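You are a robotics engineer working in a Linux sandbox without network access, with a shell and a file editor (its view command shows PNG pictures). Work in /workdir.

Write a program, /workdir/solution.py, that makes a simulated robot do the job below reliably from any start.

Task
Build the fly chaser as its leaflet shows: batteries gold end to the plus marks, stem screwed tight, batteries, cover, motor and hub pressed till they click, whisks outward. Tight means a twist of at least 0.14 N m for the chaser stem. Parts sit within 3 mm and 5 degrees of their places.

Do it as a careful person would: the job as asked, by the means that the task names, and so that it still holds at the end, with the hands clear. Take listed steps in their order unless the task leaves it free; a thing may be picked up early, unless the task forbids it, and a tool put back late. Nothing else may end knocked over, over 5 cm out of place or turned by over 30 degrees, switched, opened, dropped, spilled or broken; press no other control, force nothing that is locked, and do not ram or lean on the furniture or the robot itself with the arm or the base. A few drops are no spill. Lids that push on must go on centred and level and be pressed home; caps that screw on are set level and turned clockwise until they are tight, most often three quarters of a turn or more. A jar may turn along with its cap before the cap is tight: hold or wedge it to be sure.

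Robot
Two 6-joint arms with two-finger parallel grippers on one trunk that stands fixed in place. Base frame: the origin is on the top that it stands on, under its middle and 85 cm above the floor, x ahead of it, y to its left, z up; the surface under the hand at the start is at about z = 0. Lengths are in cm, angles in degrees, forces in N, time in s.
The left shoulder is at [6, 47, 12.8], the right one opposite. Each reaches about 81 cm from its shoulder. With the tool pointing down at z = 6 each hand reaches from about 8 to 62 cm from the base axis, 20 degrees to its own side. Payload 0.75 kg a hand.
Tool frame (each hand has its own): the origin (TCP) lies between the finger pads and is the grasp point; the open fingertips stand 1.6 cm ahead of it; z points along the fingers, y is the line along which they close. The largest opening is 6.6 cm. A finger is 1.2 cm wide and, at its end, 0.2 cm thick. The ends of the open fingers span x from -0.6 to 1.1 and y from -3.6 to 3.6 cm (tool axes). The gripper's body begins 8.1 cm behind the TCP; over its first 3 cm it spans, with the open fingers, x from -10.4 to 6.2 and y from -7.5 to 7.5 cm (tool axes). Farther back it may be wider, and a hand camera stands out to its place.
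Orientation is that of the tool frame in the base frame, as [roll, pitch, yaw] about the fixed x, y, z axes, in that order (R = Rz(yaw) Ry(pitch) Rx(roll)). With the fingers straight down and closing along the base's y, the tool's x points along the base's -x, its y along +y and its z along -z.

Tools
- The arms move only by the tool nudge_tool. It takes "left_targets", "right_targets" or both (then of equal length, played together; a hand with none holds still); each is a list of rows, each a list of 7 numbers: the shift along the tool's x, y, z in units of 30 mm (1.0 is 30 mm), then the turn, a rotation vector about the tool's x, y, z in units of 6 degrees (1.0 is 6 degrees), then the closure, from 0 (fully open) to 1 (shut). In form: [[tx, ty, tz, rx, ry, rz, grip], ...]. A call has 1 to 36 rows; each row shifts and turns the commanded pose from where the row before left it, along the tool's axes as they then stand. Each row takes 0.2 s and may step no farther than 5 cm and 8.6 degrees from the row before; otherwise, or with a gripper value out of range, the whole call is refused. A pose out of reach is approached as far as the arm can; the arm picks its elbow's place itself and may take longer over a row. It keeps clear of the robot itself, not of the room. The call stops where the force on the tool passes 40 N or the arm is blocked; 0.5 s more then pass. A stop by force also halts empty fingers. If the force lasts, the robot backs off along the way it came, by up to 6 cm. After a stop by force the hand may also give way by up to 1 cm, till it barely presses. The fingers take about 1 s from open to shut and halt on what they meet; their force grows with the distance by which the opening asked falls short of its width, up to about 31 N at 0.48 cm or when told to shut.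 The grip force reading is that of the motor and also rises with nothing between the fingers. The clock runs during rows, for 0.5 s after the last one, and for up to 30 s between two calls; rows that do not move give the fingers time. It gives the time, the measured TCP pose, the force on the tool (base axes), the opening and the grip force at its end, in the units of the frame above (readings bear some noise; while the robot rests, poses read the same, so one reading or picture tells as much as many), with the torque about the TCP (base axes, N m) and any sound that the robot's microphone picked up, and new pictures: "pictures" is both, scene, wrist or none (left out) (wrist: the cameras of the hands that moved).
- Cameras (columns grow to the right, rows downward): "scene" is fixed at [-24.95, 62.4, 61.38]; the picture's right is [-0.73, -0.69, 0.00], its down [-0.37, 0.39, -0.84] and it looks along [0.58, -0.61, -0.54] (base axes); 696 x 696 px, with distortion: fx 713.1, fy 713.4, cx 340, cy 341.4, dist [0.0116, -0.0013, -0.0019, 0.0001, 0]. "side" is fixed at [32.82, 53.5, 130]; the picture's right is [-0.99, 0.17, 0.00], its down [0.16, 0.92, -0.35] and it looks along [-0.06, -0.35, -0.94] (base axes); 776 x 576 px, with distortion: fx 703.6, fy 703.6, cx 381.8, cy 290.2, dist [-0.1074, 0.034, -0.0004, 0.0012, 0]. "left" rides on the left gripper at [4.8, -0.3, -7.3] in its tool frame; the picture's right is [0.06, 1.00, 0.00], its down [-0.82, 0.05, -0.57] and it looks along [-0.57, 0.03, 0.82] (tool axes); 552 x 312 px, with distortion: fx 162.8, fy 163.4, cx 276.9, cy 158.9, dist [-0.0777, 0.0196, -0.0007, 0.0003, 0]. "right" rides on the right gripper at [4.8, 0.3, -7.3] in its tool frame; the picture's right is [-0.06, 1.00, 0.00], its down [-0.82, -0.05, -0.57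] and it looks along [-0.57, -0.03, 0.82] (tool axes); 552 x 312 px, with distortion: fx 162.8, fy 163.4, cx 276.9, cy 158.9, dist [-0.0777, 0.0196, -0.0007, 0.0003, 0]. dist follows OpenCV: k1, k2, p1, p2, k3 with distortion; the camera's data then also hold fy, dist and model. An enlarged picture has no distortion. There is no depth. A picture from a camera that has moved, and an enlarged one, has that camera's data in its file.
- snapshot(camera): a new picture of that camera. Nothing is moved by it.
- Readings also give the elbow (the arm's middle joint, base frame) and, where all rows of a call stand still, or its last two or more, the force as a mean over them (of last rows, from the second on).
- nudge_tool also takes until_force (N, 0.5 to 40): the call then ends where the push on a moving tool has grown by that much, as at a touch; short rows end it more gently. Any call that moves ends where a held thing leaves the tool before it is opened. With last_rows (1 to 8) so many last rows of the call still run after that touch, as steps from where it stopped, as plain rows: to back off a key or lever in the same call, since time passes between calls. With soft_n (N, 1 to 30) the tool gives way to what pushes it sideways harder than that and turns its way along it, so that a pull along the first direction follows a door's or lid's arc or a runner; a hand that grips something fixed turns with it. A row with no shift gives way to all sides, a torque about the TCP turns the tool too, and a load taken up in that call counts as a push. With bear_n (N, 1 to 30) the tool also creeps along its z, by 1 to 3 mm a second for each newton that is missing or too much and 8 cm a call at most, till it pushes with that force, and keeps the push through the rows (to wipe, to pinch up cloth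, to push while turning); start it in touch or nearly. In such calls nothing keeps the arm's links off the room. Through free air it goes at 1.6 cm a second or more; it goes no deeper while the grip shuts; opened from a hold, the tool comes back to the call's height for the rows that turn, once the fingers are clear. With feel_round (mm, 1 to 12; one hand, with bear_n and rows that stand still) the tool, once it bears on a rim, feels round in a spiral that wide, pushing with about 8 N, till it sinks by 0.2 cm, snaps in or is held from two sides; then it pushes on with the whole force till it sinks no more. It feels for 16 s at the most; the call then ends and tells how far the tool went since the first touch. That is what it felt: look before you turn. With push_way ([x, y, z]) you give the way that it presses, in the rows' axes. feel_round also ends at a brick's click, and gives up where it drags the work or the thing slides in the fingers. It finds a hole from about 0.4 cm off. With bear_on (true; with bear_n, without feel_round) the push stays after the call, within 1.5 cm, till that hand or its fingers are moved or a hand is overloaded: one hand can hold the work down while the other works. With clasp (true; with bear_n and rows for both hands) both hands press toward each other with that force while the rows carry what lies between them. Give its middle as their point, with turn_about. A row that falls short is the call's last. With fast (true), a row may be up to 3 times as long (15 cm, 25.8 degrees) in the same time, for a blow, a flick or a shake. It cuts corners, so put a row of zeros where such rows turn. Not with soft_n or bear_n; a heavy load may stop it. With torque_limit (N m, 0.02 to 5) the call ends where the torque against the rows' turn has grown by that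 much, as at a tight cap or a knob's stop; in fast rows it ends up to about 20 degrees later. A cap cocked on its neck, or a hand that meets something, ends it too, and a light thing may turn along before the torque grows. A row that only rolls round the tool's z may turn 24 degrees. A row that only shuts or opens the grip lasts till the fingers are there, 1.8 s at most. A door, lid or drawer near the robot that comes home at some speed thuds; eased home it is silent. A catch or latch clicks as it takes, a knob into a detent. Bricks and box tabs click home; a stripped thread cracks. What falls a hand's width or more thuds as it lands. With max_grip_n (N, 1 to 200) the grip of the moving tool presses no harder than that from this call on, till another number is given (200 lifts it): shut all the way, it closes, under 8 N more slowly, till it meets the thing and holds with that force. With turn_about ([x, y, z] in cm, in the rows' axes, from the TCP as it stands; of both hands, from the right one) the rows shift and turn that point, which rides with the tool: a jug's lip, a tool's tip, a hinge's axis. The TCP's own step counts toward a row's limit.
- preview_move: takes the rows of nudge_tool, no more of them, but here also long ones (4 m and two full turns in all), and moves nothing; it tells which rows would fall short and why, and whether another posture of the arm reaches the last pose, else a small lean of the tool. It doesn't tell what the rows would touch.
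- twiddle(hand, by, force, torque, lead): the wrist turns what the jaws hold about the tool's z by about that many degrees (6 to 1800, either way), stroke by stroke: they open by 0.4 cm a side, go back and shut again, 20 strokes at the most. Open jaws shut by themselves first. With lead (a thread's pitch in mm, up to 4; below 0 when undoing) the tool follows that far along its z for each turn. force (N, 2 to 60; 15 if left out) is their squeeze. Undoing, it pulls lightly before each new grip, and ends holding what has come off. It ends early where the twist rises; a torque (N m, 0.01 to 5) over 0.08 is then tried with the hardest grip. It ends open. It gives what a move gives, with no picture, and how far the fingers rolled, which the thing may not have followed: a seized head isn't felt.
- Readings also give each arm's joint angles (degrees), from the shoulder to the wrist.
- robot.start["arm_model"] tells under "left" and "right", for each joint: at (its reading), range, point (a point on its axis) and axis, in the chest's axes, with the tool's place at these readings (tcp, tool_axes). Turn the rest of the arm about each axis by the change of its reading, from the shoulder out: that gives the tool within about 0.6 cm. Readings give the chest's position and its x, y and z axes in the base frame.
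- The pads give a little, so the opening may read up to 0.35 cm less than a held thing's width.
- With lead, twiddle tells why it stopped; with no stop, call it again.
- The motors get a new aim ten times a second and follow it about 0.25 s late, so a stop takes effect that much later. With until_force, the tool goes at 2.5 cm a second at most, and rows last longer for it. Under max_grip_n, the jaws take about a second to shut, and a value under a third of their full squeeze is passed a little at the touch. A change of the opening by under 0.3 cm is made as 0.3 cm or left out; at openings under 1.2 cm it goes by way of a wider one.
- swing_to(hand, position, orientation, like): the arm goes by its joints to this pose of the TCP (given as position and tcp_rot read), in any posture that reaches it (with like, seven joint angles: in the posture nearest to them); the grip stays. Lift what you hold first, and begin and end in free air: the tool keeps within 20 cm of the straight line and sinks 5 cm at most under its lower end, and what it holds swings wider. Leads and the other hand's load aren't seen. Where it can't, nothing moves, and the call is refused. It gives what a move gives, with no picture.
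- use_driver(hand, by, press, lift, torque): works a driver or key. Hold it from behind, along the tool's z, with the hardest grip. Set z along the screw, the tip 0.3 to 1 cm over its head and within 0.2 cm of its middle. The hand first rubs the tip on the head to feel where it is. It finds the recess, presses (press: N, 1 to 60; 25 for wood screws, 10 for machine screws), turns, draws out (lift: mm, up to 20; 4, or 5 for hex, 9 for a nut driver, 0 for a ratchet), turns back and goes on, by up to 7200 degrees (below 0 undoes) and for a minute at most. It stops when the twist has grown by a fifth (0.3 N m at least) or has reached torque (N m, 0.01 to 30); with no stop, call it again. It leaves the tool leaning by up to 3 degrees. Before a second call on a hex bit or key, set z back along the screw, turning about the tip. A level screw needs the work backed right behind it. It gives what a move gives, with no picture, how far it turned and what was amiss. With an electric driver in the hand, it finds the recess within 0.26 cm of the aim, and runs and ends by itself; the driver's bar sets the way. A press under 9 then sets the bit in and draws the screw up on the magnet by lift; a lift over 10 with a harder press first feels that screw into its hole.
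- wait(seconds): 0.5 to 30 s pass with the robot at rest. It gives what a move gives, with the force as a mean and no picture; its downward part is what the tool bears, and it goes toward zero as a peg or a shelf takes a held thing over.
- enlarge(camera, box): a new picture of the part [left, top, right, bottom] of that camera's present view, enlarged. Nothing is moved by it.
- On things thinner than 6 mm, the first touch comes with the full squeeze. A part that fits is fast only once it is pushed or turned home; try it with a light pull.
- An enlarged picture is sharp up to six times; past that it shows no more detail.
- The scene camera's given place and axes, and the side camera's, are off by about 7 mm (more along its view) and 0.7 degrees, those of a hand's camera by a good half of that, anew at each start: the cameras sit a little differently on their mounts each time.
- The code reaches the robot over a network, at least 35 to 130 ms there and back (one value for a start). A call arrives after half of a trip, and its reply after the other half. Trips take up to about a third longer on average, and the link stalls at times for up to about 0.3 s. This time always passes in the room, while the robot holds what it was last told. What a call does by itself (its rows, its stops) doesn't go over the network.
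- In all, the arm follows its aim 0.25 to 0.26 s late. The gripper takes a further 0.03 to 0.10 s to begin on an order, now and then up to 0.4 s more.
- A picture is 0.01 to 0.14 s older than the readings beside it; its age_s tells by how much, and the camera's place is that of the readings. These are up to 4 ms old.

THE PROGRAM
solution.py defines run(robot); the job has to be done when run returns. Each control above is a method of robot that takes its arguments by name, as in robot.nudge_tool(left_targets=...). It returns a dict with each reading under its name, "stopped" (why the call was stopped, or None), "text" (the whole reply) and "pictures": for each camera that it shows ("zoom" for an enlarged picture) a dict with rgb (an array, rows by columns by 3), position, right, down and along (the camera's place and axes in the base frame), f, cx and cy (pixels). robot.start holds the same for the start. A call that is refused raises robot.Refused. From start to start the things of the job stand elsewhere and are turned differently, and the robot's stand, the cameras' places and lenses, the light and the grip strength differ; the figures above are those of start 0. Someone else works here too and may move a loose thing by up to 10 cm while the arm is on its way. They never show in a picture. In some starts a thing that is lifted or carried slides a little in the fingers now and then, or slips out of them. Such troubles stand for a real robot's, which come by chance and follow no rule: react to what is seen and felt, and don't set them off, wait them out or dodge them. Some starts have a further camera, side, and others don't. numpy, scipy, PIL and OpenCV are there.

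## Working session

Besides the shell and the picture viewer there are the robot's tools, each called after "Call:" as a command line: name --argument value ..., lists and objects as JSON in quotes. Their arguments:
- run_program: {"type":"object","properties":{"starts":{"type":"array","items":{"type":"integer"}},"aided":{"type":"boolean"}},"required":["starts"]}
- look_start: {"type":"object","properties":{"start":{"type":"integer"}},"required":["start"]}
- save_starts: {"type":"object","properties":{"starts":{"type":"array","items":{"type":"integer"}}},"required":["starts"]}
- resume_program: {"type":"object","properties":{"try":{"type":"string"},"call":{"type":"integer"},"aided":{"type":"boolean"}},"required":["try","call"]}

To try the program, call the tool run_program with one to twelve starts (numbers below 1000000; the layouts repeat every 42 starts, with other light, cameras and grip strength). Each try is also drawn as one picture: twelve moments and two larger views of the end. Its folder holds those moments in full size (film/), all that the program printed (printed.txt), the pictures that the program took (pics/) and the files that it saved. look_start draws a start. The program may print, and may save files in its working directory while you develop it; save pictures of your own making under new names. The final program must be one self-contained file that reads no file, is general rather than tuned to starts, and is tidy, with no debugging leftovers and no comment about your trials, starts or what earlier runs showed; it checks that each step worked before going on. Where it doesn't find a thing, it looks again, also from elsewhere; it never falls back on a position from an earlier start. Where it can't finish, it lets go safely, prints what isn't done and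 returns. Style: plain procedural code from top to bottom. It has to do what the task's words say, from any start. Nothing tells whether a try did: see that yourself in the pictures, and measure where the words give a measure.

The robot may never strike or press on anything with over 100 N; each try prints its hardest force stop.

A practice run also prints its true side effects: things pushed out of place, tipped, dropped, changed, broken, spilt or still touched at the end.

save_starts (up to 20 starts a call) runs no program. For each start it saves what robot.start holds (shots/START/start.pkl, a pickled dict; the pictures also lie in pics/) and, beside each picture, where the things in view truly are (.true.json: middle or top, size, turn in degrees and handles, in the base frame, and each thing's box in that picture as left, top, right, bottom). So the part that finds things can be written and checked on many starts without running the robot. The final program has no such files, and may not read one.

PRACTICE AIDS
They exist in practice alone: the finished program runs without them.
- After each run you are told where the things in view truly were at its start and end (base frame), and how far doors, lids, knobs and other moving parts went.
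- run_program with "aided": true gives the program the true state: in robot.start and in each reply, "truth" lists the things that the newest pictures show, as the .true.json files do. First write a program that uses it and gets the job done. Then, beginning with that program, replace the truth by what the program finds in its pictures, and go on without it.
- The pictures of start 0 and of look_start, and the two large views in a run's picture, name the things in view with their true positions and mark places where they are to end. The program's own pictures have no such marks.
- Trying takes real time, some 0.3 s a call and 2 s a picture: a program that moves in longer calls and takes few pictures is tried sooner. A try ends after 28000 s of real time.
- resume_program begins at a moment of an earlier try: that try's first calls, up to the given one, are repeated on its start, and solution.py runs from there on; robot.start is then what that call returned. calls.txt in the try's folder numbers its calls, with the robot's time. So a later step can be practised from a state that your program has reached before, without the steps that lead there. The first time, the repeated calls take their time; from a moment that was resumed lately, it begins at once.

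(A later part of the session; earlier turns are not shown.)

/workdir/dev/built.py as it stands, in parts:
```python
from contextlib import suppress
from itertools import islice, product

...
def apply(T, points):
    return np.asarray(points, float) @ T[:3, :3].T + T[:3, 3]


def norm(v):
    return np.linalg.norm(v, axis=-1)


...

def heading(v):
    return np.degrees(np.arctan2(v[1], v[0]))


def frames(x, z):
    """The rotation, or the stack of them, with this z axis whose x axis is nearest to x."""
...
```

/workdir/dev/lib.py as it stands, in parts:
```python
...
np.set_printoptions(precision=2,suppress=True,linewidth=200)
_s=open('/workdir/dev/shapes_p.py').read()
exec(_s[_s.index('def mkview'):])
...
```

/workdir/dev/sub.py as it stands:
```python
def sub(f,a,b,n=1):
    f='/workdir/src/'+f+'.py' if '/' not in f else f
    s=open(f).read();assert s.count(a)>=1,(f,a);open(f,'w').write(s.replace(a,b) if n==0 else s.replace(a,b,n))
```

```bash
cd /workdir; cat src/i_grasp.py; cat dev/build.py dev/full.py; ls runs/065_start30/*.png runs/065_start30/*.jpg | grep -v fit | head
```

```text
# ---------------------------------------------------------------------------
# Choosing grasps
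# ---------------------------------------------------------------------------

FINGERTIP = np.array([0.42, 0, 1.51])


def grasps(points, toward, closing, width, beyond, tilts=(0,), cost=0.0, seats=False, aside=0.2):
    """A family of grasps about points of a part: the fingers come toward them, leaning by the tilts about the line
    that they close along, and their tips reach beyond them, or less far at a cost."""
    poses, costs = [], []
    for (k, point), tilt, less, side in product(enumerate(points), tilts, (0, 0.3, 0.55), BOTH):
        z, slant = rot(tilt * closing) @ toward, np.radians(abs(tilt))
        R = frames(np.cross(side * closing, z), z)
        depth = (beyond - less - 0.6 * np.sin(slant)) / np.cos(slant)
        if depth > 0.1 and beyond - less > 0.22:
            poses.append(pose(R, point) @ shift(-aside, 0, min(depth, beyond + 0.2) - 1.58))
            costs.append(cost + 1.5 * k + 4 * less + 10 * (beyond - less < 0.3) + abs(tilt) / 10)
    return dict(poses=np.array(poses), costs=np.array(costs), width=width, seats=seats)


def presses(top, closing, span, cost=0.0):
    """A family of ways to set both fingertips, so far apart, on the top of a part: flat, or with the corner that leads."""
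    poses, costs = [], []
    for tilt, side in product(ALL_TILTS[:7], BOTH):
        tip = FINGERTIP + np.sign(tilt) * np.array([0.51, 0, -0.04])
        poses.append(pose(frames(np.cross(side * closing, -Z), -Z), (top + 0.1) * Z) @ turn(-(tilt + 4.4) * Y) @ shift(-tip))
        costs.append(cost + abs(tilt) / 8)
    return dict(poses=np.array(poses), costs=np.array(costs), width=span, seats=False)


def clear_of_hand(name, family):
    """The grasps of a family that keep the part away from the gripper's body and its camera."""
    keep = clearance(carried(family['poses'], HAND_BALLS), [make_body(name, np.eye(4))]).min(1) > 2.6
    return dict(family, poses=family['poses'][keep], costs=family['costs'][keep])


SOME_TILTS, ALL_TILTS = (0, 12, -12, 24, -24), (0, 12, -12, 24, -24, 36, -36, 48, -48)
GRASPS = {name: [clear_of_hand(name, family) for family in families] for name, families in dict(
    battery=[grasps([(0, 0, 0)], -Z, Y, 1.44, 0.8, ALL_TILTS, seats=True),
             grasps([(1.7, 0, 0), (-1.7, 0, 0)], -Z, Y, 1.44, 0.8, ALL_TILTS, 3),
             grasps([(0, 0, 0.25)], -Z, X, 5.0, 0.45, (0,), 5)] + [
        grasps([(1.8 * k, 0, 0)], -k * X, Y, 1.44, 0.7, SOME_TILTS, 5) for k in BOTH],
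    cover=[grasps([(0, 0, 3.3)], -Z, Y, 1.32, 0.75, SOME_TILTS + (36, -36), seats=True),
           grasps([(0, 0, 3.3)], -Z, X, 4.02, 0.75, SOME_TILTS, 5, seats=True)] + [
        grasps([(0, 3.27 * k, 0.8)], Z, Y, 0.2, 0.8, ALL_TILTS, 5) for k in BOTH] + [
        grasps([(1.3 * k, 0, 3.3)], -k * X, Y, 1.32, 0.7, (0,), 5) for k in BOTH],
    stem=[grasps([(0, 0, 10)], -Z, Y, 2.18, 1.2, SOME_TILTS, seats=True),
          grasps([(0, 0, 8.5), (0, 0, 6), (0, 0, 4)], -X, Y, 2.18, 1.0, ALL_TILTS, 1, seats=True)],
    motor=[grasps([(0, 0, 2.6)], -Z, Y, 3.4, 1.2, SOME_TILTS, seats=True),
           grasps([(0, 0, 2.3), (0, 0, 1.2)], -X, Y, 3.4, 1.0, ALL_TILTS, 1, seats=True)],
    hub=[grasps([(0, 0, 0.85)], -Z, Y, 1.79, 0.65, SOME_TILTS + (36, -36), seats=True),
         grasps([(2.1, 0, 0.85)], -Z, Y, 1.44, 0.65, ALL_TILTS, 4, seats=True),
         grasps([(0, 0, 0.85)], -Z, X, 5.4, 0.65, SOME_TILTS, 6, seats=True),
         grasps([(2.1, 0, 0.8)], Z, Y, 1.44, 0.6, SOME_TILTS, 3)] + [
        grasps([(2.1, 0, 0.8)], k * Y, Z, 1.59, 0.6, SOME_TILTS, 3) for k in BOTH] + [
        grasps([(2.1, 0, 0.8)], -X, closing, 1.5, 0.6, SOME_TILTS, 4) for closing in (Y, Z)],
    whisk=[grasps([(0, 0, 0.85)], -Z, Y, 1.4, 0.65, SOME_TILTS + (36, -36), seats=True)] + [
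        grasps([(3.5, 0, 1), (5, 0, 1), (7, 0, 1)], k * Y, Z, 0.18, 0.7, SOME_TILTS, 3) for k in BOTH] + [
        grasps([(9, 0, 1), (11, 0, 1), (12.6, 0, 1)], k * Y, Z, 0.18, 0.9, ALL_TILTS, 10) for k in BOTH] + [
        grasps([(3, 0, 1), (4.5, 0, 1)], k * Z, Y, 1.6, 0.7, ALL_TILTS[:7], 12) for k in BOTH] + [
        grasps([(0, 0, -0.65)], Z, closing, 0.8, 0.5, SOME_TILTS, 3) for closing in (X, Y)]).items()}
ROUND = np.arange(0, 360, 12)
ALIKE = dict(battery=hinge(0, ROUND), cover=hinge(2, [0, 180]), stem=hinge(2, ROUND),
             motor=hinge(2, ROUND), hub=hinge(2, [0, 180]), whisk=hinge(2, [0]))
SPARE = (1.8, 0.8)
BACK_OFF = 5.0
NONE = dict(cost=np.inf)
WAYS = {'direct': dict(cost=0, tries=200), 'handover': dict(cost=12, tries=10), 'relay': dict(cost=20, tries=3),
        'two handovers': dict(cost=28, tries=4)}


def comfort(postures):
    """A cost for postures near the joints' stops, with the elbow or the wrist straight, or the wrist much twisted."""
    cost = np.maximum(18 - joint_room(postures), 0) / 4 + np.maximum(35 - abs(postures[..., 4]), 0) / 8
    cost += np.maximum(abs(postures[..., 3]) - 50, 0) / 25 + np.maximum(postures[..., 2] - 125, 0) / 5 + np.maximum(40 - postures[..., 2], 0) / 2
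    return np.where((joint_room(postures) > 2.5) & (abs(postures[..., 4]) > 12), cost, np.inf)


def work_costs(hand, poses, away, width, bodies, near=0.05, needed=BACK_OFF):
    """The cost of bringing the tool to each of these poses, with the fingers so far open, by a way that is free for so many cm.

    The fingers should keep more than a least clearance, above all at their sides."""
    postures = joints_for(hand, poses)
    cost, balls = comfort(postures), hand_balls(width)
    for far, least in ((0, near - 0.25), (BACK_OFF / 2, near - 0.15), (BACK_OFF, 0.4), (1.7 * BACK_OFF, 0.4)):
        ok, barred = np.flatnonzero(np.isfinite(cost)), np.inf if far <= needed else 3.0
        back = poses[ok]
        back[:, :3, 3] += far * np.broadcast_to(away, (len(poses), 3))[ok]
        joints = joints_for(hand, back, postures[ok])
        strain = np.where(abs(joints - postures[ok]).max(1) < 35, comfort(joints) / 4, np.inf)
        cost[ok] += np.minimum(strain, barred)
        joints, ok = joints[np.isfinite(strain)], ok[np.isfinite(strain)]
        if len(ok):
            arm = arm_balls(hand, joints, balls)
            room = clearance(arm, bodies)
            fingers, rest = room[:, :FINGERS].min(1), room[:, FINGERS:].min(1)
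            cost[ok] += np.where((fingers > least) & (rest > 0.6), np.maximum(2.5 - rest, 0), barred)
            if far == 0:
                beside = clearance(arm[:, :FINGERS] + [0, 0, 0.25, 0.25], bodies, 1).min(1)
                cost[ok] += 6 * np.maximum(0.25 - fingers, 0) + 100 * np.maximum(near - fingers, 0)
                cost[ok] += 40 * np.maximum(near - beside, 0) * (near > 0)
    return cost


def pick_costs(hand, body, poses, width):
    """For each of these poses of the tool, the cost of taking a part of this width there, and how far to open for it."""
    costs, widths, bodies = np.full(len(poses), np.inf), np.zeros(len(poses)), things_but(body)
    tried = np.flatnonzero((poses[:, 2, 2] < -0.35) & (abs(poses[:, 2, 1]) < 0.5))
    for extra, spare in enumerate(SPARE):
        cost = 3 * extra + work_costs(hand, poses[tried], -poses[tried, :3, 2], min(width + spare, FULL_OPENING), bodies)
        better = cost < costs[tried]
        costs[tried[better]], widths[tried[better]] = cost[better], min(width + spare, FULL_OPENING)
        tried = tried[cost > 8]
    ok = np.flatnonzero(np.isfinite(costs))
    costs[ok] += work_costs(hand, poses[ok], Z, width, bodies, -np.inf, BACK_OFF / 2) / 3
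    for T in state['tried']:
        costs += ramp(norm(poses[:, :3, 3] - T[:3, 3]), 2.5, 1) * (4 + 8 * ramp(angle(poses[:, :3, 2], T[:3, 2]), 30, 8))
    return costs + 10 * abs(poses[:, 2, 1]) + state['random'].uniform(0, state['doubt'], len(poses)), widths


def picks(hand, body, family, leans=(0,)):
    """The ways of taking a lying part with the grasps of a family; where the hand leans aside, the part tips as it is gripped."""
    holds = (ALIKE[body['name']][:, None] @ family['poses']).reshape(-1, 4, 4)
    reaches = (holds @ shift(Z) @ hinge(0, leans)[:, None] @ shift(-Z)).reshape(-1, 4, 4)
    costs, widths = pick_costs(hand, body, body['T'] @ reaches, family['width'])
    costs += np.repeat(np.abs(leans), len(holds)) * 0.7
    count = len(family['costs'])
    best = costs.reshape(-1, count).argmin(0) * count + np.arange(count)
    return [dict(hand=hand, cost=costs[k] + cost, grasp=holds[k % len(holds)], reach=reaches[k], open=widths[k],
                 width=family['width'], seats=family['seats']) for k, cost in zip(best, family['costs']) if np.isfinite(costs[k])]


def seat_costs(hand, body, goals, grasps, width):
    """The costs of setting a part down, for each goal and grasp, and those goals; they include the poses that look alike."""
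    goals = (np.array(goals)[:, None] @ ALIKE[body['name']]).reshape(-1, 4, 4)
    flat = (goals[:, None] @ grasps).reshape(-1, 4, 4)
    costs = np.full(len(flat), np.inf)
    level = np.flatnonzero((abs(flat[:, 2, 1]) < 0.25) & (flat[:, 2, 2] < 0.1))
    costs[level] = 20 * abs(flat[level, 2, 1]) + 4 * (1 + flat[level, 2, 2]) + state['random'].uniform(0, state['doubt'], len(level))
    for away in (Z + 0 * flat[:, :3, 2], -flat[:, :3, 2]):
        costs[level] += work_costs(hand, flat[level], away[level], width + 0.5, things_but(body), -0.12) / 2
        level = level[np.isfinite(costs[level])]
    costs[level] += abs(joints_for(hand, flat[level])[:, 5]) / 120
    return costs.reshape(len(goals), -1), goals


def offers(hand, body, goals):
    """The grasps that a hand may take a part over with: those that set it at a goal or, without goals, all."""
    found = []
    for family in GRASPS[body['name']]:
        if family['seats'] or goals is None:
            costs = family['costs'] + (seat_costs(hand, body, goals, family['poses'], family['width'])[0].min(0) if goals else 0)
            found += [dict(hand=hand, cost=cost, grasp=alike @ grasp, open=min(family['width'] + SPARE[0], FULL_OPENING),
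                           width=family['width'], seats=family['seats'])
                      for grasp, cost in zip(family['poses'], costs) if np.isfinite(cost) for alike in ALIKE[body['name']]]
    return found


def beside(hold, takes):
    """The best of the takes that leave room for the hand that holds the part."""
    takes = [take for take in takes if take['grasp'][:3, 2] @ hold['grasp'][:3, 2] < 0.52]
    takes = sorted(takes, key=lambda take: take['cost'] + state['random'].uniform(0, 4))[:250]
    giving = [dict(balls=carried(hold['grasp'] @ shift(-back * Z), hand_balls(hold['width'] + spare))) for back, spare in ((0, 0), (1.5, 1))]
    rooms = (clearance(carried(take['grasp'], hand_balls(take['open'])), giving, 1).min() for take in takes)
    return [dict(take, cost=take['cost'] + 12 * max(0.6 - room, 0)) for take, room in zip(takes, rooms) if room > 0.15]


def meetings(hold, body, takes):
    """Yields the ways for the other hand to take a part from this hold, the best first; each tells the giver's posture."""
    giver, taker, random = hold['hand'], OTHER[hold['hand']], state['random']
    if not takes:
        return
    places = np.zeros((4000, 4, 4)) + np.eye(4)
    places[:, :3, :3] = Rotation.random(len(places), random_state=random).as_matrix()
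    places[:, :3, 3] = random.uniform((18, -22, 9), (38, 22, 28), (len(places), 3))
    postures = joints_for(giver, places @ hold['grasp'])
    costs = comfort(postures) + abs(places[:, 1, 3]) / 20 + (places[:, 2, 3] - 9) / 5
    keep = np.flatnonzero(costs < 7)[:500]
    skin = carried(inv(hold['grasp']), body['shape']['skin'])
    keep = keep[room_at(giver, postures[keep], things_but(body), np.vstack([hand_balls(hold['width']), skin])) > 3.5]
    poses = places[keep, None] @ np.array([take['grasp'] for take in takes])
    costs = costs[keep, None] + comfort(joints_for(taker, poses)) + [take['cost'] for take in takes] + 2 * poses[..., 2, 2]
    for k in np.argsort(costs, axis=None)[:80]:
        i, j = divmod(k, len(takes))
        T, own, joints = poses[i, j][None], (places[keep[i]] @ hold['grasp'])[None], postures[keep[i]]
        bodies = things_but(body) + [dict(balls=arm_balls(giver, joints, hand_balls(hold['width'])))]
        cost = costs[i, j] + work_costs(taker, T, -T[:, :3, 2], takes[j]['open'], bodies)[0]
        if np.isfinite(cost):
            bodies[-1] = dict(balls=arm_balls(taker, joints_for(taker, T[0]), hand_balls(takes[j]['width'])))
            if np.isfinite(work_costs(giver, own, -own[:, :3, 2], hold['width'] + 1, bodies)[0]):
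                yield dict(takes[j], reach=takes[j]['grasp'], cost=cost, posture=joints)


def lay_places(hold, body):
    """Free places on the board where a hand can lay a part from this hold, each with its cost, the best first."""
    name, board = body['name'], named('board')
    rests = [rest for rest, _ in PARTS[name]['rests'] if name != 'battery' or rest == UPRIGHT]
    goals = np.array([resting(name, rest, yaw, apply(board[0]['T'], (x, y, 0))) for rest in rests
                      for yaw, x, y in state['random'].uniform((0, -8, -27), (360, 8, 27), (120, 3))])
    skins = carried(shift(0.5 * Z) @ goals, body['shape']['skin'])
    goals = goals[(clearance(skins, solid_things(body)).min(1) > 3) & (clearance(skins, board).min(1) > 0)
                  & lies_over('board', skins[..., :3], 1).all(1)]
    if not len(goals):
        return []
    costs, goals = seat_costs(hold['hand'], body, shift(0.2 * Z) @ goals, hold['grasp'][None], hold['width'])
    costs, goals = costs.reshape(-1, len(ALIKE[name])), goals.reshape(-1, len(ALIKE[name]), 4, 4)
    places = [dict(cost=row.min(), place=alike[row.argmin()]) for row, alike in zip(costs, goals) if np.isfinite(row.min())]
    return sorted(places, key=lambda place: place['cost'])


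def way_on(hold, body, goals, way):
    """The first step, with the cost of all, for getting a held part to one of the goals in this way."""
    hand, other = hold['hand'], OTHER[hold['hand']]
    if way == 'direct' and hold['seats']:
        return dict(cost=seat_costs(hand, body, goals, hold['grasp'][None], hold['width'])[0].min())
    if way == 'handover':
        return next(meetings(hold, body, beside(hold, offers(other, body, goals))), NONE)
    if way == 'two handovers':
        finals = offers(hand, body, goals)
        takes = list(islice((take for take in beside(hold, offers(other, body, None)) if beside(take, finals)), 25)) if finals else []
        for meeting in islice(meetings(hold, body, takes), 0, 30, 5):
            last = next(meetings(meeting, body, beside(meeting, finals)), None)
            if last is not None:
                return dict(meeting, cost=meeting['cost'] + last['cost'] / 2)
    if way == 'relay':
        finishers, others = [hand for hand in HANDS if offers(hand, body, goals)], state['things']
        places = sorted(lay_places(hold, body), key=lambda lay: lay['cost'] + min(
            [norm(lay['place'][:3, 3] - SHOULDER[finisher]) / 3 for finisher in finishers], default=0))[:6]
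        try:
            state['things'] = things_but(body)
            return cheapest(dict(lay, cost=lay['cost'] + choose_pick(dict(body, T=lay['place']), goals, ['direct'])['cost'])
                            for lay in places)
        finally:
            state['things'] = others
    return NONE


def cheapest(plans):
    return min(plans, key=lambda plan: plan['cost'], default=NONE)


def choose_pick(body, goals, ways=tuple(WAYS)):
    """The best way to take a lying part so that it can be brought to one of the goals."""
    finishers, best = [hand for hand in HANDS if offers(hand, body, goals)], NONE
    for leans in [(0,)] + [(-24, -12, 12, 24)] * (len(ALIKE[body['name']]) < 3 and len(ways) > 1):
        if best['cost'] < 30:
            break
        kinds = [sorted(picks(hand, body, family, leans), key=lambda hold: hold['cost']) for hand in HANDS
                 for family in GRASPS[body['name']] if len(ways) > 1 or (family['seats'] and hand in finishers)]
        ranked = sorted(((hold['cost'] + 2 * rank, hold) for kind in kinds for rank, hold in enumerate(kind)), key=lambda entry: entry[0])
        for way in ways:
            holds = [hold for _, hold in ranked if way == 'relay' or (OTHER[hold['hand']] if way == 'handover' else hold['hand']) in finishers]
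            for hold in holds[:WAYS[way]['tries']]:
                if hold['cost'] + WAYS[way]['cost'] + 3 * (way != 'direct') < best['cost']:
                    best = cheapest([best, dict(hold, way=way, cost=hold['cost'] + WAYS[way]['cost'] + way_on(hold, body, goals, way)['cost'])])
    return best
import glob,re
s=''.join(open(f).read() for f in sorted(glob.glob('/workdir/src/*.py')))
s='\n'.join(l for l in s.split('\n') if not l.rstrip().endswith('# debug'))
open('/workdir/dev/built.py','w').write(s)
import ast,builtins,symtable
t=symtable.symtable(s,'built','exec');G={x.get_name() for x in t.get_symbols() if x.is_assigned() or x.is_imported() or x.is_namespace()}
used=set()
def walk(t):
    for x in t.get_symbols():
        if x.is_referenced() and (x.is_global() or t.get_type()=='module'):used.add(x.get_name())
    for c in t.get_children():walk(c)
walk(t)
print(len(s.split('\n')),'lines; undefined',sorted(n for n in used-G if not hasattr(builtins,n)),'unused',sorted(G-used),'longest',max(map(len,s.split('\n'))))
exec(open('/workdir/dev/lib.py').read())
def run(robot): run_job(Rec(robot))
runs/065_start30/film.png
```

View /workdir/runs/065_start30/film.png

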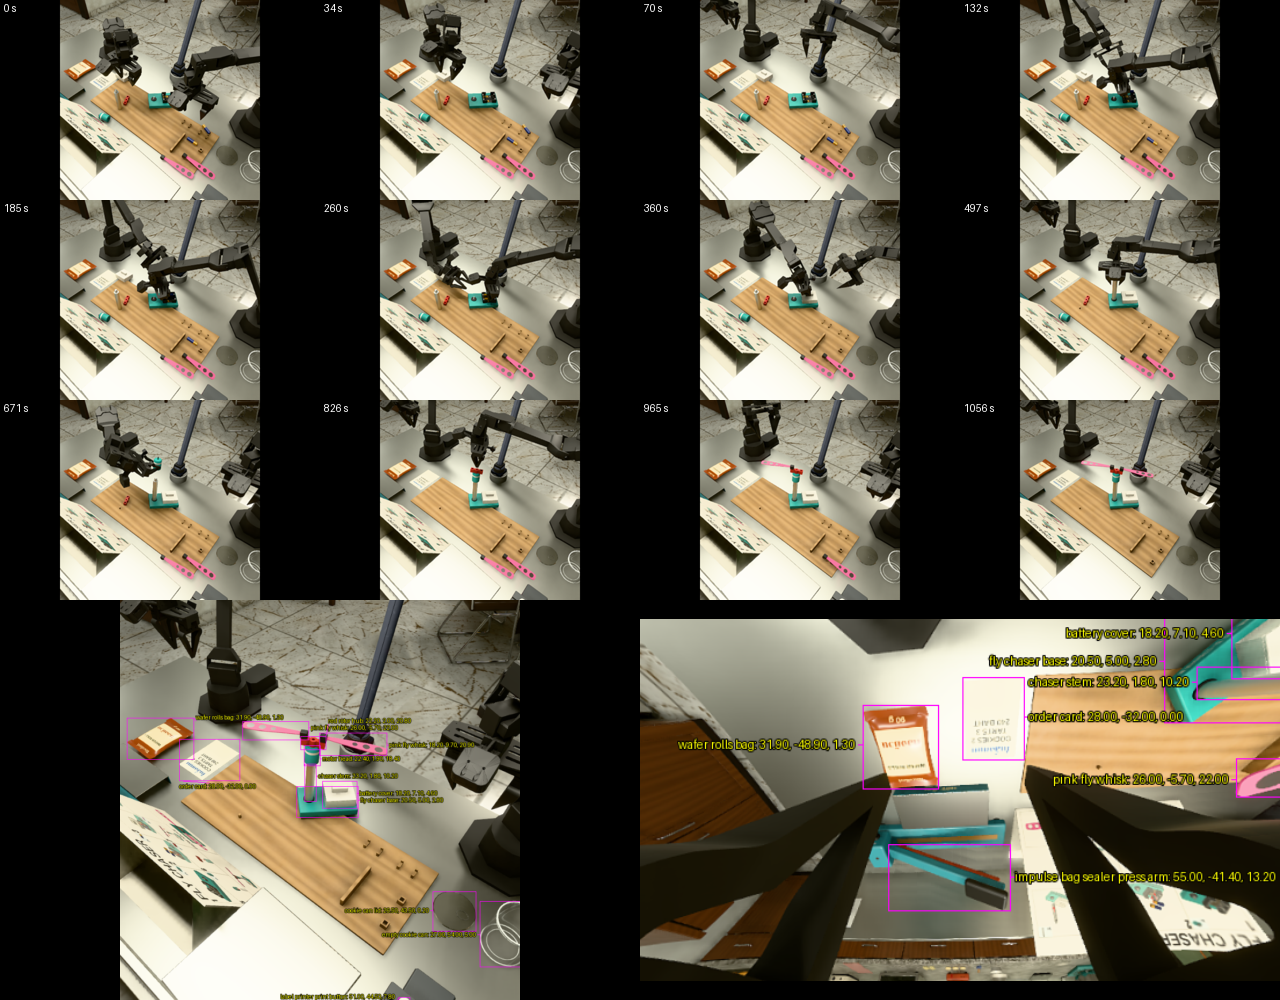

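```bash
cd /workdir; python3 - <<'E'
exec(open('/workdir/dev/sub.py').read())
sub('a_math','''def heading(v):
    return np.degrees(np.arctan2(v[1], v[0]))


''','')
sub('a_math','''from contextlib import suppress
''','''"""Builds the fly chaser: batteries, cover, stem, motor, hub and whisks, in the leaflet's order.

The hands' cameras find every part by fitting its shape to the edges in their pictures.  One hand takes the part, hands
it over or lays it down where that is needed, and lowers it into its seat while the other hand's camera watches.
Push fits are pressed till they click and the stem is twisted till it is tight.  A last look checks each part.
"""
from contextlib import suppress
''')
s=open('dev/lib.py').read()
s=s.replace("_s=open('/workdir/dev/shapes_p.py')","def heading(v): return np.degrees(np.arctan2(v[1], v[0]))\n_s=open('/workdir/dev/shapes_p.py')",1)
open('dev/lib.py','w').write(s)
E
python3 dev/build.py; cp dev/built.py solution.py; python3 -c "
import ast;ast.parse(open('solution.py').read())
import time;t=time.time();exec(open('solution.py').read());print(time.time()-t)"; grep -n "debug\|note(\|trace\|DRAW" solution.py | head
```

```text
2300 lines; undefined [] unused ['clear_of_hand', 'run'] longest 148
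0.5403480529785156
1934:    return max(part['T'] @ ALIKE[part['name']], key=lambda T: np.trace(T[:3, :3].T @ place[:3, :3]))
```

Call:
run_program --starts '[1007,2081,3215,4388,5501,6763]' --aided false

```text
start 1007: the program ran to its end; ended at 1100 s after 984 calls; force stops 0; side effects: none; picture: runs/066_start1007/film.png
truly, at the start (base frame, cm): fly chaser base middle [21.7, 5.0, 2.9], turned 131.0 degrees; pink fly whisk middle [32.2, 27.3, 2.4], turned -90.0 degrees; pink fly whisk middle [42.4, 24.9, 1.2], turned -101.0 degrees; chaser battery middle [21.2, 20.3, 1.5], turned -29.0 degrees; chaser battery middle [27.2, 21.4, 1.5], turned 120.0 degrees; battery cover middle [19.5, -21.1, 2.6], turned 113.0 degrees; chaser stem middle [37.7, -9.0, 7.5], turned 90.0 degrees; motor head middle [38.5, -23.8, 2.4], turned 173.0 degrees; red rotor hub middle [35.1, -14.7, 1.6], turned 166.0 degrees; market dial scale pan middle [57.3, 28.9, 20.3], slid to 0.0 (shut 0.0, open 1.6); market dial scale middle [57.0, 28.8, 8.5], turned -76.0 degrees; small parts board middle [32.2, 6.0, 1.6], turned -90.0 degrees; cookie can lid middle [26.5, 43.5, 0.2], turned 90.0 degrees; label printer roll cover middle [58.3, 47.0, 10.4], turned to -0.0 degrees (shut 0.0, open 100.0); label printer middle [53.3, 47.0, 5.1], turned -90.0 degrees; fly chaser leaflet middle [57.9, -4.8, 13.3], turned -89.0 degrees
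truly, at the end (base frame, cm): fly chaser base middle [21.4, 5.0, 2.9], turned 130.0 degrees; pink fly whisk middle [16.7, 16.9, 21.2], turned 86.0 degrees; pink fly whisk middle [15.6, -0.4, 20.8], turned -93.0 degrees; chaser battery middle [24.3, 3.7, 4.5], turned 130.0 degrees; chaser battery middle [21.9, 1.7, 4.2], turned 130.0 degrees; battery cover middle [23.0, 2.7, 5.1], turned -50.0 degrees; chaser stem middle [17.5, 8.4, 9.7], turned -167.0 degrees; motor head middle [16.6, 8.3, 17.8], turned -65.0 degrees; red rotor hub middle [16.2, 8.3, 20.3], turned 86.0 degrees; cookie can lid middle [26.5, 43.5, 0.2], turned 90.0 degrees; order card middle [28.0, -32.0, 0.0], turned -90.0 degrees; empty cookie can middle [27.0, 54.0, 5.0], turned 90.0 degrees; wafer rolls bag middle [31.9, -48.9, 1.3]; cookie can lid middle [27.0, 65.0, 10.2], turned 90.0 degrees; impulse bag sealer press arm middle [55.0, -41.4, 13.2], turned to -24.0 degrees (shut -24.0, open 0.0); market dial scale pan middle [57.3, 28.9, 20.3], slid to 0.0 (shut 0.0, open 1.6)
truly, parts that move: market dial scale pan slides from 0 (shut) to 16 (open) mm: 0 at the start, 0 to 0 on the way, 0 at the end; label printer roll cover turns from 0 (shut) to 100 (open) degrees: -0 at the start, -0 to -0 on the way, -0 at the end; label printer print button slides from 0 (shut) to 2 (open) mm: -0 at the start, -0 to -0 on the way, -0 at the end; impulse bag sealer press arm turns from -24 (shut) to 0 (open) degrees: -24 at the start, -24 to -24 on the way, -24 at the end; impulse bag sealer film dial turns from 0 (shut) to 90 (open) degrees: 0 at the start, 0 to 0 on the way, 0 at the end
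hub: the hub is not where it was seen
hub: the hub is not where it should be

start 2081: the program ran to its end; ended at 1131 s after 998 calls; force stops 0; side effects: none; picture: runs/066_start2081/film.png
truly, at the start (base frame, cm): fly chaser base middle [25.0, 6.2, 2.8], turned -172.0 degrees; pink fly whisk middle [25.2, 20.0, 1.5], turned 171.0 degrees; pink fly whisk middle [43.0, 29.8, 1.5], turned 131.0 degrees; chaser battery middle [41.1, 18.6, 1.5], turned -20.0 degrees; chaser battery middle [19.5, 24.6, 1.3], turned 14.0 degrees; battery cover middle [20.0, -9.3, 2.7], turned 57.0 degrees; chaser stem middle [37.7, -9.0, 7.5], turned 90.0 degrees; motor head middle [39.8, -16.6, 2.4], turned 53.0 degrees; red rotor hub middle [19.9, -25.1, 1.4], turned -164.0 degrees; fly chaser leaflet middle [56.3, -4.0, 13.3], turned -88.0 degrees; small parts board middle [32.2, 6.0, 1.6], turned -90.0 degrees; order card middle [28.0, -32.0, 0.0], turned -90.0 degrees; market dial scale pan middle [62.5, 27.8, 20.3], slid to 0.0 (shut 0.0, open 1.6); cookie can lid middle [26.5, 43.5, 0.2], turned 90.0 degrees; market dial scale middle [62.2, 27.8, 8.5], turned -87.0 degrees; label printer print button middle [51.0, 44.5, 7.8], slid to -0.0 (shut 0.0, open 0.2)
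truly, at the end (base frame, cm): fly chaser base middle [24.6, 6.4, 2.8], turned -175.0 degrees; pink fly whisk middle [18.2, -2.5, 21.4], turned -99.0 degrees; pink fly whisk middle [20.9, 14.6, 21.1], turned 81.0 degrees; chaser battery middle [27.4, 8.2, 4.1], turned -174.0 degrees; chaser battery middle [27.7, 5.1, 4.1], turned -175.0 degrees; battery cover middle [27.5, 6.7, 4.9], turned 5.0 degrees; chaser stem middle [19.9, 5.9, 9.9], turned 151.0 degrees; motor head middle [19.6, 6.0, 18.1], turned -99.0 degrees; red rotor hub middle [19.5, 6.0, 20.5], turned 81.0 degrees; cookie can lid middle [26.5, 43.5, 0.2], turned 90.0 degrees; order card middle [28.0, -32.0, 0.0], turned -90.0 degrees; empty cookie can middle [27.0, 54.0, 5.0], turned 90.0 degrees; wafer rolls bag middle [32.0, -48.9, 1.3]; cookie can lid middle [27.0, 65.0, 10.2], turned 90.0 degrees; impulse bag sealer press arm middle [55.0, -41.4, 13.2], turned to -24.0 degrees (shut -24.0, open 0.0); label printer print button middle [51.0, 44.5, 7.8], slid to -0.0 (shut 0.0, open 0.2)
truly, parts that move: market dial scale pan slides from 0 (shut) to 16 (open) mm: 0 at the start, 0 to 0 on the way, 0 at the end; label printer print button slides from 0 (shut) to 2 (open) mm: -0 at the start, -0 to -0 on the way, -0 at the end; impulse bag sealer press arm turns from -24 (shut) to 0 (open) degrees: -24 at the start, -24 to -24 on the way, -24 at the end; label printer roll cover turns from 0 (shut) to 100 (open) degrees: -0 at the start, -0 to -0 on the way, -0 at the end; impulse bag sealer film dial turns from 0 (shut) to 90 (open) degrees: 0 at the start, 0 to 0 on the way, 0 at the end

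start 3215: the program ran to its end; ended at 1002 s after 949 calls; force stops 0; side effects: none; picture: runs/066_start3215/film.png
truly, at the start (base frame, cm): fly chaser base middle [25.0, 6.2, 2.8], turned -172.0 degrees; pink fly whisk middle [25.2, 20.0, 1.5], turned 171.0 degrees; pink fly whisk middle [43.0, 29.8, 1.5], turned 131.0 degrees; chaser battery middle [41.1, 18.6, 1.5], turned -20.0 degrees; chaser battery middle [19.5, 24.6, 1.3], turned 14.0 degrees; battery cover middle [20.0, -9.3, 2.7], turned 57.0 degrees; chaser stem middle [37.7, -9.0, 7.5], turned 90.0 degrees; motor head middle [39.8, -16.6, 2.4], turned 53.0 degrees; red rotor hub middle [19.9, -25.1, 1.4], turned -164.0 degrees; fly chaser leaflet middle [56.3, -4.0, 13.3], turned -88.0 degrees; small parts board middle [32.2, 6.0, 1.6], turned -90.0 degrees; market dial scale pan middle [62.5, 27.8, 20.3], slid to 0.0 (shut 0.0, open 1.6); market dial scale middle [62.2, 27.8, 8.5], turned -87.0 degrees; order card middle [28.0, -32.0, 0.0], turned -90.0 degrees; cookie can lid middle [26.5, 43.5, 0.2], turned 90.0 degrees; label printer roll cover middle [58.3, 47.0, 10.4], turned to -0.0 degrees (shut 0.0, open 100.0)
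truly, at the end (base frame, cm): fly chaser base middle [24.8, 6.3, 2.8], turned -173.0 degrees; pink fly whisk middle [18.1, -2.8, 21.2], turned -101.0 degrees; pink fly whisk middle [21.4, 14.3, 21.2], turned 79.0 degrees; chaser battery middle [27.6, 8.2, 4.1], turned -172.0 degrees; chaser battery middle [27.9, 5.0, 4.1], turned -173.0 degrees; battery cover middle [27.7, 6.6, 4.9], turned 6.0 degrees; chaser stem middle [20.1, 5.7, 9.9], turned 169.0 degrees; motor head middle [19.9, 5.7, 18.1], turned -146.0 degrees; red rotor hub middle [19.8, 5.8, 20.5], turned 79.0 degrees; cookie can lid middle [26.5, 43.5, 0.2], turned 90.0 degrees; order card middle [28.0, -32.0, 0.0], turned -90.0 degrees; empty cookie can middle [27.0, 54.0, 5.0], turned 90.0 degrees; wafer rolls bag middle [32.0, -48.9, 1.3]; cookie can lid middle [27.0, 65.0, 10.2], turned 90.0 degrees; impulse bag sealer press arm middle [55.0, -41.4, 13.2], turned to -24.0 degrees (shut -24.0, open 0.0); full cookie can middle [27.0, 65.0, 5.0], turned 90.0 degrees
truly, parts that move: market dial scale pan slides from 0 (shut) to 16 (open) mm: 0 at the start, 0 to 0 on the way, 0 at the end; label printer roll cover turns from 0 (shut) to 100 (open) degrees: -0 at the start, -0 to -0 on the way, -0 at the end; label printer print button slides from 0 (shut) to 2 (open) mm: -0 at the start, -0 to -0 on the way, -0 at the end; impulse bag sealer press arm turns from -24 (shut) to 0 (open) degrees: -24 at the start, -24 to -24 on the way, -24 at the end; impulse bag sealer film dial turns from 0 (shut) to 90 (open) degrees: 0 at the start, 0 to 0 on the way, 0 at the end

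start 4388: the program ran to its end; ended at 1131 s after 1043 calls; force stops 0; side effects: none; picture: runs/066_start4388/film.png
truly, at the start (base frame, cm): fly chaser base middle [22.5, 2.6, 2.8], turned -165.0 degrees; pink fly whisk middle [23.4, 38.6, 0.6], turned 35.0 degrees; pink fly whisk middle [40.8, 22.2, 0.8], turned -120.0 degrees; chaser battery middle [21.3, 28.5, 1.5], turned -95.0 degrees; chaser battery middle [36.9, 40.7, 0.7], turned -164.0 degrees; battery cover middle [22.6, -11.9, 2.8], turned -165.0 degrees; chaser stem middle [36.5, -8.9, 7.5], turned 88.0 degrees; motor head middle [39.9, -14.1, 2.4], turned 122.0 degrees; red rotor hub middle [25.9, -21.9, 1.6], turned -62.0 degrees; small parts board middle [31.4, 6.2, 1.6], turned -92.0 degrees; fly chaser leaflet middle [58.5, -4.6, 13.3], turned -89.0 degrees; market dial scale pan middle [58.1, 29.0, 20.3], slid to 0.0 (shut 0.0, open 1.6); order card middle [28.0, -32.0, 0.0], turned -90.0 degrees; market dial scale middle [57.7, 29.0, 8.5], turned -99.0 degrees; cookie can lid middle [26.5, 43.5, 0.2], turned 90.0 degrees; label printer print button middle [51.0, 44.5, 7.8], slid to -0.0 (shut 0.0, open 0.2)
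truly, at the end (base frame, cm): fly chaser base middle [22.3, 2.8, 2.8], turned -166.0 degrees; pink fly whisk middle [19.1, 10.1, 21.2], turned 78.0 degrees; pink fly whisk middle [15.4, -6.8, 21.1], turned -102.0 degrees; chaser battery middle [24.7, 5.1, 4.1], turned -166.0 degrees; chaser battery middle [25.5, 1.9, 4.1], turned -166.0 degrees; battery cover middle [25.1, 3.5, 4.9], turned 14.0 degrees; chaser stem middle [17.6, 1.7, 9.8], turned -85.0 degrees; motor head middle [17.3, 1.7, 18.0], turned -150.0 degrees; red rotor hub middle [17.3, 1.7, 20.4], turned 78.0 degrees; cookie can lid middle [26.5, 43.5, 0.2], turned 90.0 degrees; order card middle [28.0, -32.0, 0.0], turned -90.0 degrees; empty cookie can middle [27.0, 54.0, 5.0], turned 90.0 degrees; wafer rolls bag middle [31.9, -48.9, 1.3]; cookie can lid middle [27.0, 65.0, 10.2], turned 90.0 degrees; label printer print button middle [51.0, 44.5, 7.8], slid to -0.0 (shut 0.0, open 0.2); impulse bag sealer press arm middle [55.0, -41.4, 13.2], turned to -24.0 degrees (shut -24.0, open 0.0)
truly, parts that move: market dial scale pan slides from 0 (shut) to 16 (open) mm: 0 at the start, 0 to 0 on the way, 0 at the end; label printer print button slides from 0 (shut) to 2 (open) mm: -0 at the start, -0 to -0 on the way, -0 at the end; impulse bag sealer press arm turns from -24 (shut) to 0 (open) degrees: -24 at the start, -24 to -24 on the way, -24 at the end; label printer roll cover turns from 0 (shut) to 100 (open) degrees: -0 at the start, -0 to -0 on the way, -0 at the end; impulse bag sealer film dial turns from 0 (shut) to 90 (open) degrees: 0 at the start, 0 to 0 on the way, 0 at the end
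battery: the battery is not where it was seen
battery: the battery is not where it should be

start 5501: the program ran to its end; ended at 1225 s after 1108 calls; force stops 2, the hardest at 40 N; side effects: none; picture: runs/066_start5501/film.png
truly, at the start (base frame, cm): fly chaser base middle [21.7, 5.0, 2.9], turned 131.0 degrees; pink fly whisk middle [32.2, 27.4, 2.4], turned -90.0 degrees; pink fly whisk middle [42.4, 24.9, 1.2], turned -101.0 degrees; chaser battery middle [21.2, 20.3, 1.5], turned -29.0 degrees; chaser battery middle [27.2, 21.4, 1.5], turned 120.0 degrees; battery cover middle [19.5, -21.1, 2.6], turned 113.0 degrees; chaser stem middle [37.7, -9.0, 7.5], turned 90.0 degrees; motor head middle [38.5, -23.8, 2.4], turned 173.0 degrees; red rotor hub middle [35.1, -14.7, 1.6], turned 166.0 degrees; market dial scale pan middle [57.3, 28.9, 20.3], slid to 0.0 (shut 0.0, open 1.6); market dial scale middle [57.0, 28.8, 8.5], turned -76.0 degrees; fly chaser leaflet middle [57.9, -4.8, 13.3], turned -89.0 degrees; small parts board middle [32.2, 6.0, 1.6], turned -90.0 degrees; cookie can lid middle [26.5, 43.5, 0.2], turned 90.0 degrees; label printer roll cover middle [58.3, 47.0, 10.4], turned to -0.0 degrees (shut 0.0, open 100.0); order card middle [28.0, -32.0, 0.0], turned -90.0 degrees
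truly, at the end (base frame, cm): fly chaser base middle [20.5, 5.2, 2.8], turned 134.0 degrees; pink fly whisk middle [8.8, 14.0, 20.2], turned 143.0 degrees; pink fly whisk middle [22.6, 3.6, 21.6], turned -37.0 degrees; chaser battery middle [23.6, 4.1, 4.2], turned 134.0 degrees; chaser battery middle [21.3, 1.9, 4.1], turned 135.0 degrees; battery cover middle [22.4, 3.0, 5.0], turned -46.0 degrees; chaser stem middle [16.7, 8.6, 9.6], turned 144.0 degrees; motor head middle [16.0, 8.7, 17.7], turned -22.0 degrees; red rotor hub middle [15.8, 8.8, 20.2], turned -37.0 degrees; cookie can lid middle [26.5, 43.5, 0.2], turned 90.0 degrees; order card middle [28.0, -32.0, 0.0], turned -90.0 degrees; empty cookie can middle [27.0, 54.0, 5.0], turned 90.0 degrees; wafer rolls bag middle [32.0, -48.9, 1.3]; cookie can lid middle [27.0, 65.0, 10.2], turned 90.0 degrees; impulse bag sealer press arm middle [55.0, -41.4, 13.2], turned to -24.0 degrees (shut -24.0, open 0.0); market dial scale pan middle [57.3, 28.9, 20.3], slid to 0.0 (shut 0.0, open 1.6)
truly, parts that move: market dial scale pan slides from 0 (shut) to 16 (open) mm: 0 at the start, 0 to 0 on the way, 0 at the end; label printer roll cover turns from 0 (shut) to 100 (open) degrees: -0 at the start, -0 to -0 on the way, -0 at the end; label printer print button slides from 0 (shut) to 2 (open) mm: -0 at the start, -0 to -0 on the way, -0 at the end; impulse bag sealer press arm turns from -24 (shut) to 0 (open) degrees: -24 at the start, -24 to -24 on the way, -24 at the end; impulse bag sealer film dial turns from 0 (shut) to 90 (open) degrees: 0 at the start, 0 to 0 on the way, 0 at the end
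motor: the motor is not where it should be

start 6763: the program ran to its end; ended at 1048 s after 930 calls; force stops 0; side effects: none; picture: runs/066_start6763/film.png
truly, at the start (base frame, cm): fly chaser base middle [22.3, 5.1, 2.9], turned 179.0 degrees; pink fly whisk middle [26.1, 27.0, 1.9], turned -84.0 degrees; pink fly whisk middle [31.6, 41.9, 0.8], turned 93.0 degrees; chaser battery middle [22.9, 39.1, 1.5], turned 77.0 degrees; chaser battery middle [27.5, 42.7, 1.3], turned 83.0 degrees; battery cover middle [29.3, -14.1, 2.8], turned 31.0 degrees; chaser stem middle [32.7, -4.0, 7.5], turned 90.0 degrees; motor head middle [38.5, -4.7, 2.4], turned -137.0 degrees; red rotor hub middle [16.6, -21.1, 1.4], turned 84.0 degrees; impulse bag sealer press arm middle [50.0, -36.4, 13.2], turned to -24.0 degrees (shut -24.0, open 0.0); impulse bag sealer film dial middle [44.9, -54.5, 5.6], turned to 0.0 degrees (shut 0.0, open 90.0); impulse bag sealer middle [45.0, -40.0, 4.3], turned -90.0 degrees; wafer rolls bag middle [26.9, -43.9, 1.3]; ribbon reel middle [42.0, -70.0, 1.1], turned 90.0 degrees; order card middle [23.0, -27.0, 0.0], turned -90.0 degrees; impulse bag sealer cord middle [60.6, -65.5, 2.1]
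truly, at the end (base frame, cm): fly chaser base middle [22.2, 5.3, 2.9], turned 178.0 degrees; pink fly whisk middle [19.6, -3.0, 21.4], turned -77.0 degrees; pink fly whisk middle [15.7, 13.9, 21.5], turned 103.0 degrees; chaser battery middle [25.3, 6.8, 4.1], turned 179.0 degrees; chaser battery middle [25.2, 3.6, 4.1], turned 178.0 degrees; battery cover middle [25.2, 5.2, 5.0], turned -2.0 degrees; chaser stem middle [17.6, 5.4, 10.1], turned 20.0 degrees; motor head middle [17.7, 5.4, 18.3], turned -114.0 degrees; red rotor hub middle [17.7, 5.4, 20.7], turned -77.0 degrees; wafer rolls bag middle [26.9, -43.9, 1.3]; impulse bag sealer press arm middle [50.0, -36.4, 13.2], turned to -24.0 degrees (shut -24.0, open 0.0); order card middle [22.9, -27.1, 0.0], turned -89.0 degrees; cookie can lid middle [21.5, 48.5, 0.2], turned 90.0 degrees; label printer print button middle [46.0, 49.5, 7.8], slid to -0.0 (shut 0.0, open 0.2); empty cookie can middle [22.0, 59.0, 5.0], turned 90.0 degrees; market dial scale pan middle [56.7, 32.4, 20.3], slid to 0.0 (shut 0.0, open 1.6)
truly, parts that move: impulse bag sealer press arm turns from -24 (shut) to 0 (open) degrees: -24 at the start, -24 to -24 on the way, -24 at the end; impulse bag sealer film dial turns from 0 (shut) to 90 (open) degrees: 0 at the start, 0 to 0 on the way, 0 at the end; label printer print button slides from 0 (shut) to 2 (open) mm: -0 at the start, -0 to -0 on the way, -0 at the end; market dial scale pan slides from 0 (shut) to 16 (open) mm: 0 at the start, 0 to 0 on the way, 0 at the end; label printer roll cover turns from 0 (shut) to 100 (open) degrees: -0 at the start, -0 to -0 on the way, -0 at the end
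```

```bash
cd /workdir; ls runs/066_start1007 runs/066_start1007/pics | head -20; cat runs/066_start5501/printed.txt; grep -n -i "force\|snap\|pop\|thud\|crack" runs/066_start5501/calls.txt | cut -c1-200 | head -30; head -5 runs/066_start5501/calls.txt | cut -c1-300
```

```text
runs/066_start1007:
calls.txt
film
film.png
pics
printed.txt
solution.py

runs/066_start1007/pics:
000_left.json
000_left.png
000_right.json
000_right.png
000_scene.json
000_scene.png
000_side.json
000_side.png
003_zoom.json
003_zoom.png
008_zoom.json
motor: the motor is not where it should be
1 1.4 s swing_to
2 2.5 s wait
3 2.5 s enlarge
4 3.9 s swing_to
5 5.1 s swing_to
```

```bash
cd /workdir; cat > dev/chk.py <<'E'
"""rigid fit of the end middles to the finished chaser; input lines: start; base; whisk; whisk; battery; battery; cover; stem; motor; hub (x y z each)"""
import sys,numpy as np
from scipy.spatial.transform import Rotation as R
np.set_printoptions(precision=2,suppress=True,linewidth=200)
N=np.array([(0,0,2.9),(-3,1.61,4.1),(-3,-1.61,4.1),(-3,0,4.98),(4.68,0,10.08),(4.68,0,18.27),(4.68,0,20.7)])
for l in sys.stdin:
    if not l.strip():continue
    s,*v=l.split(';');v=np.array([[float(x) for x in p.replace(',',' ').split()] for p in v])
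    best=None
    for o in((0,3,4,5,6,7,8),(0,4,3,5,6,7,8)):
        P=v[list(o)];r,e=R.align_vectors(P-P.mean(0),N-N.mean(0))
        if best is None or e<best[0]:best=e,r,P
    e,r,P=best;res=r.inv().apply(P-P.mean(0))-(N-N.mean(0));W=r.inv().apply(v[1:3]-v[8])
    print(s,'tilt %.1f'%np.degrees(np.arccos(r.apply([0,0,1])[2])),'off mm',(np.linalg.norm(res,axis=1)*10).round(1),'whisks radius',np.hypot(*W[:,:2].T),'droop deg',np.degrees((0.99-W[:,2])/6.6).round(1))
E
python3 dev/chk.py <<'E'
1007; 21.4,5.0,2.9; 16.7,16.9,21.2; 15.6,-0.4,20.8; 24.3,3.7,4.5; 21.9,1.7,4.2; 23.0,2.7,5.1; 17.5,8.4,9.7; 16.6,8.3,17.8; 16.2,8.3,20.3
2081; 24.6,6.4,2.8; 18.2,-2.5,21.4; 20.9,14.6,21.1; 27.4,8.2,4.1; 27.7,5.1,4.1; 27.5,6.7,4.9; 19.9,5.9,9.9; 19.6,6.0,18.1; 19.5,6.0,20.5
3215; 24.8,6.3,2.8; 18.1,-2.8,21.2; 21.4,14.3,21.2; 27.6,8.2,4.1; 27.9,5.0,4.1; 27.7,6.6,4.9; 20.1,5.7,9.9; 19.9,5.7,18.1; 19.8,5.8,20.5
4388; 22.3,2.8,2.8; 19.1,10.1,21.2; 15.4,-6.8,21.1; 24.7,5.1,4.1; 25.5,1.9,4.1; 25.1,3.5,4.9; 17.6,1.7,9.8; 17.3,1.7,18.0; 17.3,1.7,20.4
5501; 20.5,5.2,2.8; 8.8,14.0,20.2; 22.6,3.6,21.6; 23.6,4.1,4.2; 21.3,1.9,4.1; 22.4,3.0,5.0; 16.7,8.6,9.6; 16.0,8.7,17.7; 15.8,8.8,20.2
6763; 22.2,5.3,2.9; 19.6,-3.0,21.4; 15.7,13.9,21.5; 25.3,6.8,4.1; 25.2,3.6,4.1; 25.2,5.2,5.0; 17.6,5.4,10.1; 17.7,5.4,18.3; 17.7,5.4,20.7
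E
```

```text
1007 tilt 6.9 off mm [0.5 0.9 0.8 0.7 0.7 1.  0.5] whisks radius [8.63 8.71] droop deg [2.6 2.4]
2081 tilt 1.3 off mm [0.4 0.4 0.8 0.7 1.2 0.3 0.5] whisks radius [8.6  8.71] droop deg [1.  3.2]
3215 tilt 1.0 off mm [0.4 0.6 0.5 0.6 0.8 0.5 0.7] whisks radius [8.76 8.65] droop deg [2.3 2.7]
4388 tilt 1.5 off mm [0.4 0.7 0.9 0.4 0.7 0.3 0.7] whisks radius [8.59 8.71] droop deg [2.  2.2]
5501 tilt 4.8 off mm [0.7 0.4 0.4 0.3 0.3 0.7 0.4] whisks radius [8.7  8.64] droop deg [3. 2.]
6763 tilt 0.5 off mm [0.3 0.3 0.3 0.6 0.2 0.3 0.4] whisks radius [8.61 8.73] droop deg [2.3 1.9]
```

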